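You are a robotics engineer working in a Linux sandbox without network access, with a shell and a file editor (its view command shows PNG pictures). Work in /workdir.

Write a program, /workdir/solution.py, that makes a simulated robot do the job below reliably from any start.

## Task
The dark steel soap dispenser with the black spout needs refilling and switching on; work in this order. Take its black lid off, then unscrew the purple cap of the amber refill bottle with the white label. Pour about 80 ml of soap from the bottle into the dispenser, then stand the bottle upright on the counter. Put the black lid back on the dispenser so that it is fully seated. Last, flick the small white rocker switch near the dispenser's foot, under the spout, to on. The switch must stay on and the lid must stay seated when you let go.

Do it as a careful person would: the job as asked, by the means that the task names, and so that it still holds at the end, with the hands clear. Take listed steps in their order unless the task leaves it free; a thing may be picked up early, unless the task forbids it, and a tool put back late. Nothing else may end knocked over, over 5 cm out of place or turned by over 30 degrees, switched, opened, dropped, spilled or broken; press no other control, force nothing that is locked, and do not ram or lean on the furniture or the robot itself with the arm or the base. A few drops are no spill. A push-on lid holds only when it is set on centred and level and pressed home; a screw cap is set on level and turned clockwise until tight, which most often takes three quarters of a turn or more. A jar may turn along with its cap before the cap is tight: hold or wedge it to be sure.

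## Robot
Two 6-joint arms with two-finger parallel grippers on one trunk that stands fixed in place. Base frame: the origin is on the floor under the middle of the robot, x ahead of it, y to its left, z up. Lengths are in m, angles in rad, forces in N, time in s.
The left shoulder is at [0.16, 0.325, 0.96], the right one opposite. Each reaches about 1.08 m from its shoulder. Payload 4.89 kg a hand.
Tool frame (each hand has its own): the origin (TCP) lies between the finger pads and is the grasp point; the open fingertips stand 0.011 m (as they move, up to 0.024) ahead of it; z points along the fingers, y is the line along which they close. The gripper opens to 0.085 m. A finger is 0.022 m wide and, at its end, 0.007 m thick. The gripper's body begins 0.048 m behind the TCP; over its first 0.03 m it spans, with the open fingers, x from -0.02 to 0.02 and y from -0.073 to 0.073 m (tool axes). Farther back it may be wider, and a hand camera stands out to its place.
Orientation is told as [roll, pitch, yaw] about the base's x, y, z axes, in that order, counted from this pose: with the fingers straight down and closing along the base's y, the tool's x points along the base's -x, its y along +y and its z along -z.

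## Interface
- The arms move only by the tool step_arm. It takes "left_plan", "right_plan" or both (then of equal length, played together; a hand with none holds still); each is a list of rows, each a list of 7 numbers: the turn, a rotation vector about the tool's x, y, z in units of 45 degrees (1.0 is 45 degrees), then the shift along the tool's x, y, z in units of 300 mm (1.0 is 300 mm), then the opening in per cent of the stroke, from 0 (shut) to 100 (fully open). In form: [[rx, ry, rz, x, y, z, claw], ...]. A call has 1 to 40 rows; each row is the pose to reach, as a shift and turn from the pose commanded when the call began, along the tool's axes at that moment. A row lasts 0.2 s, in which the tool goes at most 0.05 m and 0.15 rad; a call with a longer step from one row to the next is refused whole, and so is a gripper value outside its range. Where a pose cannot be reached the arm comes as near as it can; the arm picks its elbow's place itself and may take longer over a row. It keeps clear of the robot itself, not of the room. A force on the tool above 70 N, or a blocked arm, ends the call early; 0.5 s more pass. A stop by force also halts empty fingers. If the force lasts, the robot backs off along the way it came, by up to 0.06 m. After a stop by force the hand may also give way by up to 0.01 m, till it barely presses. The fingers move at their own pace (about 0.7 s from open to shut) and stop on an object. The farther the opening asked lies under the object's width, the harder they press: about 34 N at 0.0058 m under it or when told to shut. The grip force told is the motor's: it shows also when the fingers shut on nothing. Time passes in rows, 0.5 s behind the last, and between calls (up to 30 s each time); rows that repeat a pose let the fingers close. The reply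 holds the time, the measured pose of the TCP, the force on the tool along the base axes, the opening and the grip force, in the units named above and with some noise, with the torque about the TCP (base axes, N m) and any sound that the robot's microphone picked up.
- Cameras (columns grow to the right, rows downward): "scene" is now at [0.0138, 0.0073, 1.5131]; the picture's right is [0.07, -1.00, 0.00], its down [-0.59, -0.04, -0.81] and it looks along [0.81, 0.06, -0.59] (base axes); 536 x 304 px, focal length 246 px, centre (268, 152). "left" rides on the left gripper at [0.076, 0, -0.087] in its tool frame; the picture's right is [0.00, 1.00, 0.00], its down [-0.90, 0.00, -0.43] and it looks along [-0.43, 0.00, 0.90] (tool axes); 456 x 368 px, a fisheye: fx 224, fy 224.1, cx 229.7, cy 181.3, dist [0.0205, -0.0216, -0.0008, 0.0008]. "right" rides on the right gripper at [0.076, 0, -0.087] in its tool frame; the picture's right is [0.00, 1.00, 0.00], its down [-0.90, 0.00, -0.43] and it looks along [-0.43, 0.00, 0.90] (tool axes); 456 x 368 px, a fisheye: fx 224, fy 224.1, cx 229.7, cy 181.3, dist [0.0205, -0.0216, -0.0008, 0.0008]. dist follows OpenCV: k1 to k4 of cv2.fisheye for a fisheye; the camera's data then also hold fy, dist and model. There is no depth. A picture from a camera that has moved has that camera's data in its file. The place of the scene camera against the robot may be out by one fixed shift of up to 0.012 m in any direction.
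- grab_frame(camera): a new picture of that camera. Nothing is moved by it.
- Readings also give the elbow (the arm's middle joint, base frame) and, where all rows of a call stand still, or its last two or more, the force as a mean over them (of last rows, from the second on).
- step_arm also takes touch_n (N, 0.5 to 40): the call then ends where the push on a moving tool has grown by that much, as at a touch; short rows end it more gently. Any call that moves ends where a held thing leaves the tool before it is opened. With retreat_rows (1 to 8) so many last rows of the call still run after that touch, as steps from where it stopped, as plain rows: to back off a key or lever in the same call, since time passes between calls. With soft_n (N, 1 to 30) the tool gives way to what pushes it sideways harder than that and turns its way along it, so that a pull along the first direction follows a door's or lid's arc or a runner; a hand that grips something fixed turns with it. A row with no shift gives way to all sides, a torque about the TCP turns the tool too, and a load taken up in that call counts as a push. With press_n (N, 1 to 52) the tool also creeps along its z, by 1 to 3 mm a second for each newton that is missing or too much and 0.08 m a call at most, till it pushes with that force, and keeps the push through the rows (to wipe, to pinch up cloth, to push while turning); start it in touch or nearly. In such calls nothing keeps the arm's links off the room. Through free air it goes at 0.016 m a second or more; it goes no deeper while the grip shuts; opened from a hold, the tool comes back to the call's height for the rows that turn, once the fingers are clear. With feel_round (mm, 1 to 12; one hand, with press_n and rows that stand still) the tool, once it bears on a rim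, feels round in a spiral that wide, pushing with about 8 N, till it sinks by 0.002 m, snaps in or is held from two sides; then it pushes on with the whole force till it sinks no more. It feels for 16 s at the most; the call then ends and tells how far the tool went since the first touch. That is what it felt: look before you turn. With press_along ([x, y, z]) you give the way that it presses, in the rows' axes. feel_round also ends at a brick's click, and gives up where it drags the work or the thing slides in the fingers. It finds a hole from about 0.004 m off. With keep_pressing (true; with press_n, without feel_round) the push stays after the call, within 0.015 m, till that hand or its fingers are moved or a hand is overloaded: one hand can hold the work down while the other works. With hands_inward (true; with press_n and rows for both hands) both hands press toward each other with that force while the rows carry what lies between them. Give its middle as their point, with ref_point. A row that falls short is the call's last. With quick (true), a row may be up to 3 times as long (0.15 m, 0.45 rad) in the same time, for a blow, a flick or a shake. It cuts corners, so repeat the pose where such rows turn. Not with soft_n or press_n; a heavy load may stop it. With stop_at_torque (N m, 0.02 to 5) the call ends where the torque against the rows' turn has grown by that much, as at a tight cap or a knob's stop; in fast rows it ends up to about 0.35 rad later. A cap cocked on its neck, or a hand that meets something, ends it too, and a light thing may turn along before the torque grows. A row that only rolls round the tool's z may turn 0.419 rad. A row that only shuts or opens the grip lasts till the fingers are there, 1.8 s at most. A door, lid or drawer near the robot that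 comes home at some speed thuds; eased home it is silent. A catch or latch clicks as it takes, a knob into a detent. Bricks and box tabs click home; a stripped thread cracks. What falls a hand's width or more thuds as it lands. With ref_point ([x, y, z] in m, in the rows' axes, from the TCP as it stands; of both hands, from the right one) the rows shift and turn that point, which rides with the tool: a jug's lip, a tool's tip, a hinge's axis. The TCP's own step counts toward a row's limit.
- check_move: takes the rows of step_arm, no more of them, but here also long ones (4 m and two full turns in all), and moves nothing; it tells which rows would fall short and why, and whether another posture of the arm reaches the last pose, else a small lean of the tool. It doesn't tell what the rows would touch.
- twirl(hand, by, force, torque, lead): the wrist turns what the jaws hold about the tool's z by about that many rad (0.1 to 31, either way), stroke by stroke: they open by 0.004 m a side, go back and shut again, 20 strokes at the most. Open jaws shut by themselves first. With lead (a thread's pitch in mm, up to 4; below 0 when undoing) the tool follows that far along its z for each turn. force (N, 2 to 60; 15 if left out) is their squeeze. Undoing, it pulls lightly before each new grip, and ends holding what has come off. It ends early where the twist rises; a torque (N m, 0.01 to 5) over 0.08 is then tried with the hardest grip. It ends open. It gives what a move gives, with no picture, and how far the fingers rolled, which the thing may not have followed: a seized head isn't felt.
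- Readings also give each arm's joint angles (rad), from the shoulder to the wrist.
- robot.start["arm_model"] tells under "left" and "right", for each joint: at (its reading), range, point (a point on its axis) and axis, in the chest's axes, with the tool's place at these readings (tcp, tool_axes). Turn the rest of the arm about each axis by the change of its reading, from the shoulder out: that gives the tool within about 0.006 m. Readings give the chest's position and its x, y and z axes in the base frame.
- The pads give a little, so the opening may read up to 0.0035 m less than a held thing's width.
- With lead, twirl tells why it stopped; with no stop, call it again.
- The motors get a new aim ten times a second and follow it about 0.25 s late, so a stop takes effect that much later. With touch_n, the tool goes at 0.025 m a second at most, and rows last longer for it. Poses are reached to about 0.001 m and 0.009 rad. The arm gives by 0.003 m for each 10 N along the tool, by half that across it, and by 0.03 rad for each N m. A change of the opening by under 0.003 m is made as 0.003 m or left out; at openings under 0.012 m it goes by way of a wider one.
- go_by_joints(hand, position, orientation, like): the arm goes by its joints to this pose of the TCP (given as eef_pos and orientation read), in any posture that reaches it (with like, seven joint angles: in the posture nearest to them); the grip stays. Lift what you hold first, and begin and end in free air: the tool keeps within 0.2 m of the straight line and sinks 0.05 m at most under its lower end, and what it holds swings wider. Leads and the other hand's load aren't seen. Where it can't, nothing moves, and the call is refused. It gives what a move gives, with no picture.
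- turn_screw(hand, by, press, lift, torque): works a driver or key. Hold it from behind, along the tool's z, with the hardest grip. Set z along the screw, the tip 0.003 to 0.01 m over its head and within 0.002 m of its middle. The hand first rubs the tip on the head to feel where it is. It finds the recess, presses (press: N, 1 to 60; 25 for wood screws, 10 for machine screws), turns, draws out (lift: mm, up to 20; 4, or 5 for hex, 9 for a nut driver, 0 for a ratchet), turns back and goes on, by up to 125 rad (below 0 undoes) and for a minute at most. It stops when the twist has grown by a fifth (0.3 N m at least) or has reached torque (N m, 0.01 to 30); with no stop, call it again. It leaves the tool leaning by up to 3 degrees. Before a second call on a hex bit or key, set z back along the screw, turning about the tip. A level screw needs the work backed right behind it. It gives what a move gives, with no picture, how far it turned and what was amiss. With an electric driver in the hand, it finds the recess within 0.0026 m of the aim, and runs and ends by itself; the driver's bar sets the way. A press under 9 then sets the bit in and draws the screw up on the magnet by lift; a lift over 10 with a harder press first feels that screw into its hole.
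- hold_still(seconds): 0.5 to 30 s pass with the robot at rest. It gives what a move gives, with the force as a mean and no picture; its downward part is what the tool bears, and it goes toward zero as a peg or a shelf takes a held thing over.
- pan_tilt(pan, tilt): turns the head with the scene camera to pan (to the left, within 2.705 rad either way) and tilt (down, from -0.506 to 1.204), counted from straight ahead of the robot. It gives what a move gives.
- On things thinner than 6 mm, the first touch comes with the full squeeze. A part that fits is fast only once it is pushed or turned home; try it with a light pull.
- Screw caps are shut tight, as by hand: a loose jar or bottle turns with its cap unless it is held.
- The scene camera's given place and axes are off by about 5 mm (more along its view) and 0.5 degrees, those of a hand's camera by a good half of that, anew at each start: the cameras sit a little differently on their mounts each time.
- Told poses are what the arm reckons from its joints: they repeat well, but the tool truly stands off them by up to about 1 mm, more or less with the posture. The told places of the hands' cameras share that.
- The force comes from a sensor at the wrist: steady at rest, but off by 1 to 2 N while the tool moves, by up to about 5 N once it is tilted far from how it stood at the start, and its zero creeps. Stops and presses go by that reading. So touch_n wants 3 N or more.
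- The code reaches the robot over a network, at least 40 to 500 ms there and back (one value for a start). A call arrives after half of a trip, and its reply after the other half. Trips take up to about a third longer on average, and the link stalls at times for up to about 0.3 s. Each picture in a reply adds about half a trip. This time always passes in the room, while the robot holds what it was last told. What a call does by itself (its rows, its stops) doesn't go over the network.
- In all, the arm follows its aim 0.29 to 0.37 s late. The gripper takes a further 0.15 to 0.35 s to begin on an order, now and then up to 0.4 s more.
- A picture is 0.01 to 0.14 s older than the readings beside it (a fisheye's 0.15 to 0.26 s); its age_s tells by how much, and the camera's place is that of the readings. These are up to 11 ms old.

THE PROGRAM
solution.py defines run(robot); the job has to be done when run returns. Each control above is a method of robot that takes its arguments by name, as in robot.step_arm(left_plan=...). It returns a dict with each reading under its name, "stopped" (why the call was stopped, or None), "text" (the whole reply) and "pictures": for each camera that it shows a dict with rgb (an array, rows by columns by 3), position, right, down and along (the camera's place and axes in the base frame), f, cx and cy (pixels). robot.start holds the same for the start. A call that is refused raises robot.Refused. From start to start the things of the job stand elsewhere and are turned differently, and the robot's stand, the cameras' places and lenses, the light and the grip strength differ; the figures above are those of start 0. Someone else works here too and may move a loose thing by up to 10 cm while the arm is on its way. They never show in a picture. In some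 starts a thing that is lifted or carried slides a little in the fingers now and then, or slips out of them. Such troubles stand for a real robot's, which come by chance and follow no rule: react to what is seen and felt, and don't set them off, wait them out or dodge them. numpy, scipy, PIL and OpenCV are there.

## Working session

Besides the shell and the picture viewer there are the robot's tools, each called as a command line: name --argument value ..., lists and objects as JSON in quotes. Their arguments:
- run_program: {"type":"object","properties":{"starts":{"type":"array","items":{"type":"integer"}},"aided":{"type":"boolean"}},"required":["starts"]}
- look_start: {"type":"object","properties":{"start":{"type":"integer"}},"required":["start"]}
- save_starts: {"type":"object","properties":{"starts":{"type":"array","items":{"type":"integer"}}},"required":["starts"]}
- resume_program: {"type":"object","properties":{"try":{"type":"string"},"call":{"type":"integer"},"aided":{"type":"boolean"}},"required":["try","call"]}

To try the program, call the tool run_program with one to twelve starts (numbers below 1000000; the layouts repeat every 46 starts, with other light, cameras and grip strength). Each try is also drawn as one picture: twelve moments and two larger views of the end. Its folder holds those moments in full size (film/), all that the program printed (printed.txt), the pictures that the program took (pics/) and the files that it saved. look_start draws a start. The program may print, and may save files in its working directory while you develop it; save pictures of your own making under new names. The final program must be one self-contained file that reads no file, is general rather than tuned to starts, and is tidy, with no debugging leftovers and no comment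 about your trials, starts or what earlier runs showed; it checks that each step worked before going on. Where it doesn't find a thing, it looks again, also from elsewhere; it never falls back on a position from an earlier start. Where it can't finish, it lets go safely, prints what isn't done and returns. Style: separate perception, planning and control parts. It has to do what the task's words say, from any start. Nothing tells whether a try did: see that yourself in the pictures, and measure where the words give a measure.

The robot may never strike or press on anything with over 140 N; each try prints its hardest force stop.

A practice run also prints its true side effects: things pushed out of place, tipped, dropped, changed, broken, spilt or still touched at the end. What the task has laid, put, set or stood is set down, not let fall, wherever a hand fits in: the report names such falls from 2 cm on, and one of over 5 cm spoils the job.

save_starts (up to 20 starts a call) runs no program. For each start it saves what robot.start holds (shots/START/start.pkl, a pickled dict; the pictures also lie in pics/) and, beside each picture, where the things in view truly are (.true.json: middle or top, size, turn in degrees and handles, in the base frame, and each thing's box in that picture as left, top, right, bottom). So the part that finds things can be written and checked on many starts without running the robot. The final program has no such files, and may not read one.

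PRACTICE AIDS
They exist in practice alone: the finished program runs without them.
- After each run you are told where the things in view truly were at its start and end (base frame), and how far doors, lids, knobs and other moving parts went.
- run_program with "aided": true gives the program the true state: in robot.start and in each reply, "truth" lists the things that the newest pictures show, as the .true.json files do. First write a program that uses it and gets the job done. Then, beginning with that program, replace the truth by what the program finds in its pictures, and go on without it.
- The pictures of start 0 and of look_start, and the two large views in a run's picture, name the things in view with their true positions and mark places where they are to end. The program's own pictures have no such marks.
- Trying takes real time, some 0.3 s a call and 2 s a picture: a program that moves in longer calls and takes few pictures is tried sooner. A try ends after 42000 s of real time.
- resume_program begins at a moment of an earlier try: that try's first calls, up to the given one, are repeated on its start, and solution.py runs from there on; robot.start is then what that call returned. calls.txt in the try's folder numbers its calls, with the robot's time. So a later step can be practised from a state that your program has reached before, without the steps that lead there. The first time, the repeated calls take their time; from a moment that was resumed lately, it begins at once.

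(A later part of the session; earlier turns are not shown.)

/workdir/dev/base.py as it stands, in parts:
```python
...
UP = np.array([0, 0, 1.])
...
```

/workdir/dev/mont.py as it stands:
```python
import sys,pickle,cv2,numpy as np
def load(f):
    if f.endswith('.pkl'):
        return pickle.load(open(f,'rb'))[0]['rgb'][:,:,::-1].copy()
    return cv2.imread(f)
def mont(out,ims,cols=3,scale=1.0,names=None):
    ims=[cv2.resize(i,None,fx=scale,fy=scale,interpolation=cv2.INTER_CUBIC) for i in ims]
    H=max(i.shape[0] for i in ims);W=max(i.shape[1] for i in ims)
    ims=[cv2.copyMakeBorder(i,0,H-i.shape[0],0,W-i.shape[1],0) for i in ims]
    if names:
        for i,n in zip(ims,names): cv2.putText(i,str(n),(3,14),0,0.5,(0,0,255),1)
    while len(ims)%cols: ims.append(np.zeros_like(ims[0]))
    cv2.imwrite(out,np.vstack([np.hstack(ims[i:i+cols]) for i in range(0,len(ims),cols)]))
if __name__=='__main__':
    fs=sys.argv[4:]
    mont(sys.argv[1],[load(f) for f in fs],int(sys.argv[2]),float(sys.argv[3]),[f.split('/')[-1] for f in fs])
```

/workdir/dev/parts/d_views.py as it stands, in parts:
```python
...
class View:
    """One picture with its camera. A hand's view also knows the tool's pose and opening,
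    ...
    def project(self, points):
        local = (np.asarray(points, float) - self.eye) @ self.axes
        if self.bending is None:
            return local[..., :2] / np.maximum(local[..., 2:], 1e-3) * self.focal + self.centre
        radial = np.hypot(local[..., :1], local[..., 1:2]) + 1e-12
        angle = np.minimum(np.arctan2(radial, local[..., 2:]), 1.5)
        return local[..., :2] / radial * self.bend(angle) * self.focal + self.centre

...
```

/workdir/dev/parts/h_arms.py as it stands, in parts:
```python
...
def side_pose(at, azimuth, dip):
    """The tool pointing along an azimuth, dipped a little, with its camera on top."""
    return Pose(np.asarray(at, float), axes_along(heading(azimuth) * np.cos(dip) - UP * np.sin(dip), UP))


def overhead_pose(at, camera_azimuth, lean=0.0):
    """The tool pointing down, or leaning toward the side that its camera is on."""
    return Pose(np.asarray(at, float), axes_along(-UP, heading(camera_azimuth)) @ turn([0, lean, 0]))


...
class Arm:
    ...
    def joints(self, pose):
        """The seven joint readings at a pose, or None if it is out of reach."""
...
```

```bash
cd /workdir/dev; cat e8.py e9.py e6.py e5.py; python3 -c "
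import pickle,numpy as np
np.set_printoptions(precision=3,suppress=True,linewidth=200)
for r in pickle.load(open('layouts.pkl','rb')): print(r)
" | sed 's/array//g; s/np.float64//g' | cut -c1-150
```

```text
def run(robot):
    b = Bot(robot); K = {h: Kin(robot.start, h) for h in ('left', 'right')}
    D = {}; T = {}
    def snap(cam, name=None):
        r = robot.grab_frame(camera=cam); h = 'left' if cam == 'scene' else cam
        for t in r['truth']: T[t['name']] = t
        if name: D[name] = dict(pic=r['pictures'][cam], truth=dict(T), pose=b.pose(h), width=b.width(h)); pickle.dump(D, open('data.pkl', 'wb'))
    def disp():
        d = T['sensor soap dispenser']; sp = np.radians(d['yaw'] - 90)
        c = np.array(d['centre']) - 0.038 * hd(sp); c[2] = 0.875
        return c, sp
    for t in robot.start['truth']: T[t['name']] = t
    R = tool(0, np.radians(48) - CAM_TILT); p = np.array([0.54, 0.22, 1.32]) - R @ CAM_P
    b.play({'left': b.line('left', p, R), 'right': b.line('right', [0.45, -0.45, 1.25])})
    joints_to(b, K, 'right', [0.56, -0.32, 1.15], side(np.radians(15), np.radians(15)), True)
    snap('left'); c, sp = disp(); c = np.array(T['dispenser lid']['centre']); c[2] = .875
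    # R holds, L pulls lid
    az = sp + np.pi + np.radians(50); Rr = side(az, np.radians(8)); ax = c + 0.002 * hd(sp)
    RL = tool(sp + np.pi, 0)
    b.play({'left': b.line('left', c + UP * 0.26, RL), 'right': b.line('right', ax + UP * 0.24 - 0.2 * Rr[:, 2], Rr)})
    b.move('right', ax + UP * 0.065 - 0.12 * Rr[:, 2]); snap('right', 'hold0'); b.move('right', ax + UP * 0.065, v=0.02, hold=1); snap('right', 'hold1'); b.grip('right', 0); b.show('right', 'held')
    snap('left', 'pre'); c = np.array(T['dispenser lid']['centre']); c[2] = .875
    g = c + UP * (0.154 + 0.016)
    b.move('left', g, v=0.02, hold=1); snap('left', 'at'); b.grip('left', 0); b.show('left', 'lid')
    def pull():
        F = []
        for k in range(1, 16):
            b.move('left', b.cmd['left'][0] + UP * 0.0015, hold=1); F.append(round(b.force('left')[2], 1))
            if extra(b): F.append(extra(b))
            if k > 3 and abs(b.force('left')[2]) < 1: break
        print('pull', F)
    pull(); b.move('left', g + UP * 0.03, hold=1); snap('left', 'up'); print(T['dispenser lid'])
    x, y = hd(sp), hd(sp + np.pi / 2)
    for name, dp, dr in (('y2', .002 * y, 0 * x), ('x-3', -.003 * x, 0 * x), ('yaw8', 0 * x, UP * .14), ('y4', .004 * y, 0 * x), ('tilt5', 0 * x, y * .087), ('x-6', -.006 * x, 0 * x), ('0', 0 * x, 0 * x)):
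        Rt = rotv(dr) @ RL
        b.move('left', g + dp + UP * 0.008, Rt); F = []
        b.move('left', g + dp - UP * 0.005, v=0.002, touch_n=4); z0 = b.pose('left')[0][2] - g[2]; F.append(extra(b))
        for k in range(9):
            b.move('left', b.cmd['left'][0] - UP * 0.0015, hold=1); F.append((round(b.force('left')[2]), round((b.pose('left')[0][2] - g[2]) * 1000, 1)))
            if extra(b): F.append(extra(b))
            if b.force('left')[2] > 38 or any('snap' in e for e in extra(b)): break
        snap('left', 'p_' + name); print(name, round(z0 * 1000, 1), F, 'lat', b.force('left')[:2], T['dispenser lid'])
        if name == '0': break
        b.move('left', g + dp, hold=1); pull(); b.move('left', g + UP * 0.02, RL)
    b.move('left', g); b.grip('left', 0.085); b.grip('right', 0.085); b.move('right', ax + UP * 0.065 - 0.12 * Rr[:, 2])
    snap('left'); c, sp = disp(); ax = c + 0.002 * hd(sp)
    b.move('left', ax + UP * 0.133, tool(sp + np.pi, 0), v=0.02, hold=1); b.grip('left', 0); b.show('left', 'body')
    Rs = side(sp + np.pi + np.radians(15), np.radians(15)); lead = Rs @ [0.011, 0, 0.024]; aim = c + 0.045 * hd(sp) + UP * 0.0365
    n = hd(sp + np.pi)
    b.move('right', aim - lead - 0.07 * n + UP * 0.02, Rs, c=0, hold=2); snap('right', 'sw0')
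    b.move('right', aim - lead - 0.03 * n, hold=2); snap('right', 'sw1'); snap('scene', 'sw_scene')
    print([t for k, t in T.items() if 'switch' in k])
    b.move('right', aim - lead - 0.008 * n, hold=1); F = []
    for k in range(22):
        b.move('right', b.cmd['right'][0] + n * 0.001, hold=1); f = -b.force('right') @ n
        F.append((round((b.pose('right')[0] + lead - c) @ hd(sp) * 1000, 1), round(f, 1)))
        if extra(b): F.append(extra(b))
        if f > 22: break
    print('switch', F); snap('right', 'sw2')
    b.move('right', aim - lead - 0.03 * n, hold=2); snap('right', 'sw3'); b.move('right', aim - lead - 0.07 * n + UP * 0.02, hold=2); snap('right', 'sw4')
    print([t for k, t in T.items() if 'switch' in k or 'disp' in k])
    b.grip('left', 0.085); b.move('left', c + UP * 0.26)
def run(robot):
    b = Bot(robot); c = np.array([0.787, 0.165, 0.875]); sp = np.radians(-171); n = hd(sp + np.pi)
    beta = np.radians(BETA)
    b.move('left', b.cmd['left'][0] - UP * 0.006, c=0, hold=1); print('L', b.force('left'))
    b.claw['right'] = 0
    Rs = rotv(np.cross(UP, n) * np.radians(14)) @ side(sp + np.pi + beta, np.radians(8)); lead = Rs @ [0.010, 0.006, 0.022]; aim = c + 0.045 * hd(sp) + UP * 0.042
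    b.move('right', b.cmd['right'][0] - 0.04 * n + UP * 0.01)
    L = b.line('right', aim - lead - 0.015 * n - 0.04 * Rs[:, 2], Rs)
    print(robot.check_move(right_plan=[b.row('right', *w) for w in L])['text'][:600])
    b.play({'right': L}); print(b.force('right'), Rs[:,1])
    b.move('right', aim - lead - 0.010 * n, hold=1); b.snap('right', 's0')
    b.move('right', aim - lead + 0.008 * n, v=0.001, touch_n=10); print(b.force('right'), extra(b)[1:]); print((b.pose('right')[0] + lead - c) @ hd(sp)); b.snap('right', 's1'); b.snap('scene', 's2')
    robot.hold_still(seconds=30); b.snap('right', 's3')
    b.move('right', aim - lead - 0.010 * n - 0.1 * Rs[:, 2], hold=1); b.snap('right', 's4')
    b.grip('left', 0.085); b.move('left', c + UP * 0.26)
def run(robot):
    b = Bot(robot); b.claw['right'] = 0
    c = np.array([0.7549, 0.1183, 0.875]); st = np.array([0.71, -0.04, 0.875]); H = 0.08
    az = np.radians(45); R = side(az, np.radians(8)); d = hd(az + np.pi / 2)
    def pose(deg, back):
        th = np.radians(deg); Q = rotv(-hd(az) * th)
        m = c + UP * (0.15 + 0.042 + 0.05 * max(0, np.cos(th))) - d * (0.0 + back)
        return m - Q @ (UP * (0.198 - H)), Q @ R
    def path(*w):
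        L = []; cur = b.cmd['right']
        for x in w:
            x = pose(*x); L += b.line('right', *x, v=0.025, w=0.14, start=cur); cur = x
        b.play({'right': L + [L[-1]]})
    def weigh(n=10):
        F = []
        p, Rr = b.cmd['right']
        for i in range(n):
            b.play({'right': [(p + UP * 0.004, Rr, 0), (p, Rr, 0)]}); F.append(mean(b, 'right', 0.7))
        F = np.array(F); print('WEIGH', b.last['time'], F[:, 2], F.mean(0), F.std(0))
    p, Rv = view_pose(c + UP * 0.17, np.radians(-50), np.radians(70), 0.24); b.move('left', p, Rv)
    def look(tag):
        b.snap('right', 'f_r' + tag); b.snap('left', 'f_l' + tag)
        p, Rr = b.cmd['right']
        b.move('right', c + [-0.03, -0.15, H + 0.06], hold=1); b.snap('left', 'f_m' + tag); b.move('right', p)
    look('0'); weigh()
    for deg in (93, 96, 99, 102, 106, 112):
        path((40, 0.08), (60, 0.02), (88, 0))
        f = mean(b, 'right', 1); print('pre', f)
        b.move('right', *pose(deg, 0), w=0.07)
        for i in range(8):
            f = mean(b, 'right', 0.5); print('  w', deg, b.last['time'], f, extra(b))
            if i == 0: b.snap('left', f'f_p{deg}'); b.snap('right', f'f_q{deg}')
        path((88, 0), (60, 0.02), (40, 0.08), (0, 0.14)); look(str(deg)); weigh()
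def run(robot):
    b = Bot(robot); b.claw['left'] = 0; b.claw['right'] = 0
    c = np.array([0.7549, 0.1183, 0.875]); st = np.array([0.71, -0.04, 0.875]); H = 0.08
    b.move('left', b.cmd['left'][0] + UP * 0.03, v=0.01); b.snap('right', 'e0')
    b.move('left', [0.70, 0.0, 1.15]); b.move('left', [0.70, 0.36, 1.15], tool(0, 0)); b.move('left', [0.70, 0.36, 0.92])
    b.move('left', [0.70, 0.36, 0.88], v=0.005, touch_n=3); b.show('left', 'cap down'); b.grip('left', 0.06); b.move('left', [0.70, 0.36, 1.15]); b.grip('left', 0.085)
    p, Rv = view_pose(c + UP * 0.17, np.radians(-45), np.radians(55), 0.22); b.move('left', p, Rv)
    az = np.radians(45); R = side(az, np.radians(8)); d = hd(az + np.pi / 2)
    b.move('right', st + UP * (H + 0.02), v=0.01)
    def pose(deg, back):
        th = np.radians(deg); Q = rotv(-hd(az) * th)
        m = c + UP * (0.15 + 0.047 + 0.05 * max(0, np.cos(th))) - d * (0.008 + back)
        return m - Q @ (UP * (0.198 - H)), Q @ R
    def go(deg, back, t=2, w=0.08, pic=False):
        b.move('right', *pose(deg, back), v=0.02, w=w); b.r.hold_still(seconds=0.5)
        f = mean(b, 'right', t); print('W', deg, b.last['time'], *f, *b.torque('right'), *R2rpy(b.cmd['right'][1]), extra(b))
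        if pic: b.snap('right', f'e_r{deg}'); b.snap('left', f'e_l{deg}')
    go(0, 0.14, pic=True); go(20, 0.12); go(40, 0.08); go(50, 0.05); go(60, 0.02, pic=True); go(66, 0.0)
    for deg in (70, 74, 77, 80, 82, 84, 86, 88, 90):
        go(deg, 0, 1.5, w=0.02, pic=deg in (80, 86, 90))
        for i in range(2):
            f = mean(b, 'right', 1.5); print('  w', deg, b.last['time'], *f, extra(b))
    go(66, 0, w=0.05); go(60, 0.02); go(50, 0.05); go(40, 0.08); go(20, 0.12); go(0, 0.14)
    b.snap('right', 'e_r00'); b.snap('left', 'e_l00')
    tr(b, 'right', 'soap refill bottle')
(0, ([0.795, 0.062]), (-0.8726646259971648), ([ 0.745, -0.325]), [1.03, -0.33])
(1, ([0.809, 0.084]), (-1.4835298641951802), ([ 0.736, -0.115]), [1.03, -0.38])
(2, ([0.746, 0.154]), (-2.8448866807507573), ([ 0.674, -0.039]), [0.98, -0.38])
(3, ([0.813, 0.172]), (-2.3911010752322315), ([ 0.899, -0.265]), [1.08, -0.38])
(4, ([0.862, 0.059]), (-3.595378259108319), ([ 0.74 , -0.281]), [0.98, -0.38])
(5, ([0.863, 0.28 ]), (-2.129301687433082), ([ 0.783, -0.023]), [1.03, -0.33])
(6, ([0.834, 0.058]), (-1.0122909661567112), ([ 0.701, -0.107]), [1.03, -0.33])
(7, ([0.702, 0.177]), (-3.473205211468716), ([ 0.819, -0.258]), [0.98, -0.38])
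(8, ([0.754, 0.118]), (-2.600540585471551), ([ 0.801, -0.17 ]), [1.03, -0.38])
(9, ([0.815, 0.16 ]), (-4.694935687864747), ([ 0.722, -0.293]), [1.03, -0.33])
(10, ([0.892, 0.265]), (-1.8500490071139892), ([ 0.897, -0.245]), [1.08, -0.33])
(11, ([0.831, 0.134]), (-3.036872898470133), ([ 0.845, -0.215]), [1.03, -0.33])
(12, ([0.869, 0.167]), (-0.6457718232379019), ([ 0.76 , -0.254]), [1.08, -0.33])
(13, ([0.738, 0.176]), (0.8028514559173916), ([0.815, 0.001]), [1.03, -0.33])
(14, ([0.817, 0.193]), (-1.7453292519943295), ([ 0.731, -0.314]), [1.03, -0.33])
(15, ([0.839, 0.097]), (-4.537856055185257), ([ 0.719, -0.389]), [1.03, -0.38])
(16, ([0.72, 0.12]), (-4.39822971502571), ([ 0.725, -0.108]), [0.98, -0.38])
(17, ([0.787, 0.167]), (-2.9670597283903604), ([ 0.793, -0.378]), [1.03, -0.38])
(18, ([0.743, 0.188]), (0.7853981633974483), ([ 0.831, -0.355]), [1.03, -0.33])
(19, ([0.747, 0.157]), (-0.33161255787892263), ([ 0.772, -0.054]), [0.98, -0.38])
(20, ([0.732, 0.126]), (-0.7155849933176751), ([ 0.736, -0.174]), [0.98, -0.33])
(21, ([0.82 , 0.032]), (-1.2217304763960306), ([ 0.711, -0.088]), [1.03, -0.33])
(22, ([0.784, 0.187]), (-1.0821041362364843), ([ 0.791, -0.137]), [1.03, -0.33])
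(23, ([0.839, 0.168]), (-0.7853981633974483), ([ 0.722, -0.021]), [1.03, -0.38])
(24, ([0.867, 0.227]), (-2.1642082724729685), ([ 0.838, -0.293]), [1.03, -0.33])
(25, ([0.938, 0.291]), (-0.8726646259971648), ([ 0.928, -0.247]), [1.08, -0.33])
(26, ([0.819, 0.051]), (1.1519173063162575), ([ 0.894, -0.357]), [1.08, -0.38])
(27, ([0.685, 0.145]), (0.03490658503988659), ([ 0.66 , -0.249]), [0.98, -0.33])
(28, ([0.795, 0.092]), (-3.6826447217080354), ([ 0.752, -0.231]), [1.03, -0.33])
(29, ([0.768, 0.139]), (-0.9250245035569946), ([ 0.746, -0.193]), [1.03, -0.33])
(30, ([0.837, 0.087]), (-4.34586983746588), ([ 0.809, -0.06 ]), [1.03, -0.38])
(31, ([0.874, 0.099]), (-4.241150082346221), ([ 0.774, -0.301]), [1.08, -0.33])
(32, ([0.77 , 0.183]), (-2.652900463031381), ([ 0.651, -0.078]), [0.98, -0.38])
(33, ([0.841, 0.17 ]), (-3.5081117965086026), ([ 0.865, -0.225]), [1.03, -0.38])
(34, ([0.767, 0.132]), (-3.8048177693476384), ([0.688, 0.002]), [1.03, -0.33])
(35, ([0.751, 0.122]), (-4.258603374866164), ([ 0.766, -0.067]), [0.98, -0.38])
```

View /workdir/start0/pics/000_scene.png

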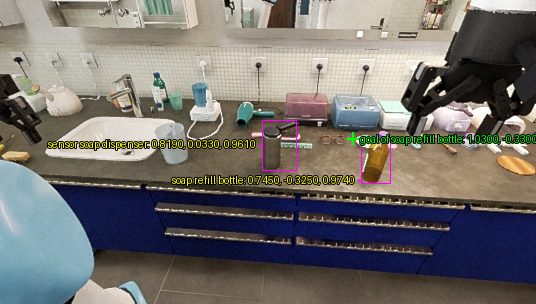

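```bash
cd /workdir/dev; ls ../runs | tr '\n' ' '; ls ../runs/009* ../runs/008* | head -60 | tr '\n' ' '; cat > /tmp/t.py <<'E'
exec(open('/workdir/dev/lib.py').read())
s=pickle.load(open('/workdir/shots/0/start.pkl','rb'))
for h in (LEFT,RIGHT):
    a=Arm(s,h); print(h,a.base,a.upper,a.lower,a.offset,a.drop,a.length); print(a.range.T)
print(Arm(s,RIGHT).joints(side_pose((.7,-.1,1),0.3,.1)), Arm(s,LEFT).joints(overhead_pose((.7,.1,1),np.pi)))
for wall,base in ((0.0015,.002),(0.002,.003),(0.003,.004)):
    z=np.arange(base,.198,.001)+.0005; prof=np.array(BOTTLE_PROFILE+((0.0132,.198),)); r=np.interp(z,prof[:,1],prof[:,0])-wall
    def rem(th):
        # liquid under the plane through the lip
        lip=-r[-1]*np.sin(th)+.198*np.cos(th); u=np.clip((lip-z*np.cos(th))/np.sin(th)/r,-1,1)
        return (r*r*(np.pi/2+np.arcsin(u)+u*np.sqrt(1-u*u))).sum()*1e3
    print(wall,'V0',(np.pi*r*r)[z<.0337].sum()*1e3,[(d,int(rem(deg(d)))) for d in (80,85,88,90,92,94,96,99,102,106,112)])
E
python3 /tmp/t.py
```

```text
002_start1 004_start8 005_start8 006_start8 007_start8 008_start8 009_start8 010_start0 010_start25 010_start8 011_start0 011_start25 011_start8 012_start1 012_start13 012_start16 012_start2 012_start21 012_start27 012_start31 012_start34 012_start4 012_start5 012_start7 012_start9 013_start11 013_start17 014_start17 015_start17 016_start17 ../runs/008_start8: calls.txt e0.pkl e_l0.pkl e_l00.pkl e_l60.pkl e_l80.pkl e_l86.pkl e_l90.pkl e_r0.pkl e_r00.pkl e_r60.pkl e_r80.pkl e_r86.pkl e_r90.pkl film film.png pics printed.txt solution.py  ../runs/009_start8: calls.txt f_l0.pkl f_l102.pkl f_l106.pkl f_l112.pkl f_l93.pkl f_l96.pkl f_l99.pkl f_m0.pkl f_m102.pkl f_m106.pkl f_m112.pkl f_m93.pkl f_m96.pkl f_m99.pkl f_p102.pkl f_p106.pkl f_p112.pkl f_p93.pkl f_p96.pkl f_p99.pkl f_q102.pkl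 f_q106.pkl f_q112.pkl f_q93.pkl f_q96.pkl f_q99.pkl f_r0.pkl f_r102.pkl f_r106.pkl f_r112.pkl f_r93.pkl f_r96.pkl f_r99.pkl film film.png pics printed.txt left [0.06   0.4201 0.9599] 0.42499072534384114 0.39208337037510593 0.13404589 0.09996260000000003 0.24208548000000005
[[-2.9671 -1.6581  0.      0.0349 -1.1519 -2.9671 -3.0543]
 [ 2.9671  1.9548  0.      2.8623  4.7648  2.9671  3.0543]]
right [ 0.06   -0.4199  0.9599] 0.42504596429169206 0.3920319531661755 0.13401255999999998 0.09998235999999999 0.24209951000000005
[[-2.9671 -1.6581  0.      0.0349 -1.1519 -2.9671 -3.0543]
 [ 2.9671  1.9548  0.      2.8623  4.7648  2.9671  3.0543]]
[ 0.2621  0.3719  0.      1.8329  0.5339 -1.5331 -0.0038] [0.2753 0.5427 0.     1.2381 1.7808 1.5708 0.2753]
0.0015 V0 99.00622904876909 [(80, 326), (85, 227), (88, 166), (90, 127), (92, 91), (94, 58), (96, 32), (99, 13), (102, 4), (106, 0), (112, 0)]
0.002 V0 93.26197610733124 [(80, 319), (85, 222), (88, 163), (90, 125), (92, 89), (94, 57), (96, 32), (99, 13), (102, 4), (106, 0), (112, 0)]
0.003 V0 84.74252943694344 [(80, 307), (85, 215), (88, 158), (90, 122), (92, 87), (94, 56), (96, 31), (99, 12), (102, 4), (106, 0), (112, 0)]
```

```bash
cd /workdir/runs/009_start8; grep -v "^   TRUTH" printed.txt | cut -c1-110 | sed 's/\[.left.*//' | head -80; cat > /tmp/t.py <<'E'
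exec(open('/workdir/dev/lib.py').read())
ims=[]
for tag in ('0','96','99','102','106','112'):
    pic,tr=pickle.load(open(f'/workdir/runs/009_start8/f_m{tag}.pkl','rb'))
    t=[x for x in tr if x['name']=='soap refill bottle'][0]; v=View(pic)
    c=np.array(t['centre']); P=np.array([c-UP*.11+[.04,.04,0],c-UP*.11-[.04,.04,0],c+[.04,.04,0],c-[.04,.04,0]])
    uv=v.project(P); lo=uv.min(0).astype(int)-8; hi=uv.max(0).astype(int)+8
    ims.append(cv2.resize(v.rgb[max(lo[1],0):hi[1],max(lo[0],0):hi[0],::-1],(300,360),interpolation=cv2.INTER_CUBIC))
cv2.imwrite('/workdir/v/m.png',np.hstack(ims))
E
python3 /tmp/t.py
```

```text
WEIGH 315.3 [-2.25 -2.02 -2.2  -2.01 -1.84 -2.21 -2.23 -2.14 -2.04 -2.  ] [ 0.49   3.917 -2.094] [0.2485 0.176
pre [ 0.32  4.3  -2.91]
  w 93 322.3 [ 0.46  4.05 -3.12] []
  w 93 323.5 [ 0.49  4.04 -3.13] []
  w 93 324.5 [ 0.46  4.03 -3.16] []
  w 93 325.6 [ 0.45  4.04 -3.16] []
  w 93 326.6 [ 0.48  4.03 -3.14] []
  w 93 327.7 [ 0.53  4.02 -3.13] []
  w 93 328.7 [ 0.54  4.01 -3.12] []
  w 93 329.8 [ 0.53  4.04 -3.13] []
WEIGH 360.2 [-1.83 -1.7  -2.3  -2.07 -2.1  -2.   -2.29 -2.17 -2.44 -1.86] [ 0.578  3.789 -2.076] [0.1369 0.086
pre [ 0.39  3.88 -2.86]
  w 96 367.2 [ 0.45  4.28 -2.85] []
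  w 96 368.4 [ 0.42  4.25 -2.83] []
  w 96 369.4 [ 0.44  4.24 -2.83] []
  w 96 370.5 [ 0.47  4.26 -2.83] []
  w 96 371.6 [ 0.45  4.27 -2.85] []
  w 96 372.6 [ 0.46  4.26 -2.83] []
  w 96 373.6 [ 0.46  4.23 -2.87] []
  w 96 374.7 [ 0.47  4.22 -2.86] []
WEIGH 405.1 [-1.9  -1.76 -2.14 -1.96 -2.12 -2.19 -1.7  -2.39 -1.97 -2.26] [ 0.305  3.771 -2.039] [0.0737 0.175
pre [ 0.47  3.67 -2.82]
  w 99 412.3 [ 0.44  4.03 -2.72] []
  w 99 413.6 [ 0.43  4.02 -2.61] []
  w 99 414.6 [ 0.47  4.02 -2.57] []
  w 99 415.7 [ 0.46  4.02 -2.58] []
  w 99 416.8 [ 0.42  4.02 -2.57] []
  w 99 417.9 [ 0.38  4.05 -2.61] []
  w 99 418.9 [ 0.37  4.02 -2.6 ] []
  w 99 420.0 [ 0.39  4.01 -2.58] []
WEIGH 450.5 [-1.72 -1.57 -1.79 -1.85 -1.94 -1.88 -1.82 -2.1  -2.16 -2.  ] [ 0.18   3.741 -1.883] [0.1038 0.118
pre [ 0.18  4.15 -2.52]
  w 102 457.9 [ 0.25  3.94 -2.8 ] []
  w 102 459.1 [ 0.22  3.94 -2.68] []
  w 102 460.2 [ 0.2   3.93 -2.66] []
  w 102 461.2 [ 0.19  3.92 -2.63] []
  w 102 462.3 [ 0.21  3.91 -2.65] []
  w 102 463.3 [ 0.23  3.9  -2.66] []
  w 102 464.4 [ 0.22  3.89 -2.68] []
  w 102 465.4 [ 0.22  3.86 -2.64] []
WEIGH 496.1 [-1.61 -1.6  -1.74 -1.75 -1.95 -2.02 -1.72 -1.63 -1.71 -1.6 ] [ 0.266  3.808 -1.733] [0.153  0.113
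pre [ 0.04  3.64 -2.38]
  w 106 503.7 [ 0.1   4.05 -2.6 ] []
  w 106 505.1 [ 0.12  4.06 -2.49] []
  w 106 506.1 [ 0.13  4.05 -2.48] []
  w 106 507.2 [ 0.13  4.09 -2.45] []
  w 106 508.2 [ 0.14  4.09 -2.42] []
  w 106 509.3 [ 0.13  4.11 -2.42] []
  w 106 510.4 [ 0.13  4.09 -2.4 ] []
  w 106 511.4 [ 0.11  4.12 -2.39] []
WEIGH 542.1 [-1.24 -1.47 -1.49 -1.38 -1.5  -1.2  -1.35 -1.66 -1.37 -1.06] [ 0.513  3.926 -1.372] [0.163  0.171
pre [ 0.45  4.02 -2.14]
  w 112 549.9 [ 0.33  4.1  -2.29] []
  w 112 551.1 [ 0.28  4.08 -2.23] []
  w 112 552.3 [ 0.28  4.1  -2.25] []
  w 112 553.4 [ 0.26  4.08 -2.23] []
  w 112 554.4 [ 0.24  4.09 -2.24] []
  w 112 555.5 [ 0.25  4.12 -2.21] []
  w 112 556.5 [ 0.23  4.14 -2.22] []
  w 112 557.6 [ 0.23  4.12 -2.21] []
WEIGH 588.4 [-1.03 -1.06 -1.52 -1.16 -1.19 -1.17 -0.94 -1.18 -1.33 -1.17] [ 0.379  3.819 -1.175] [0.1523 0.114
```

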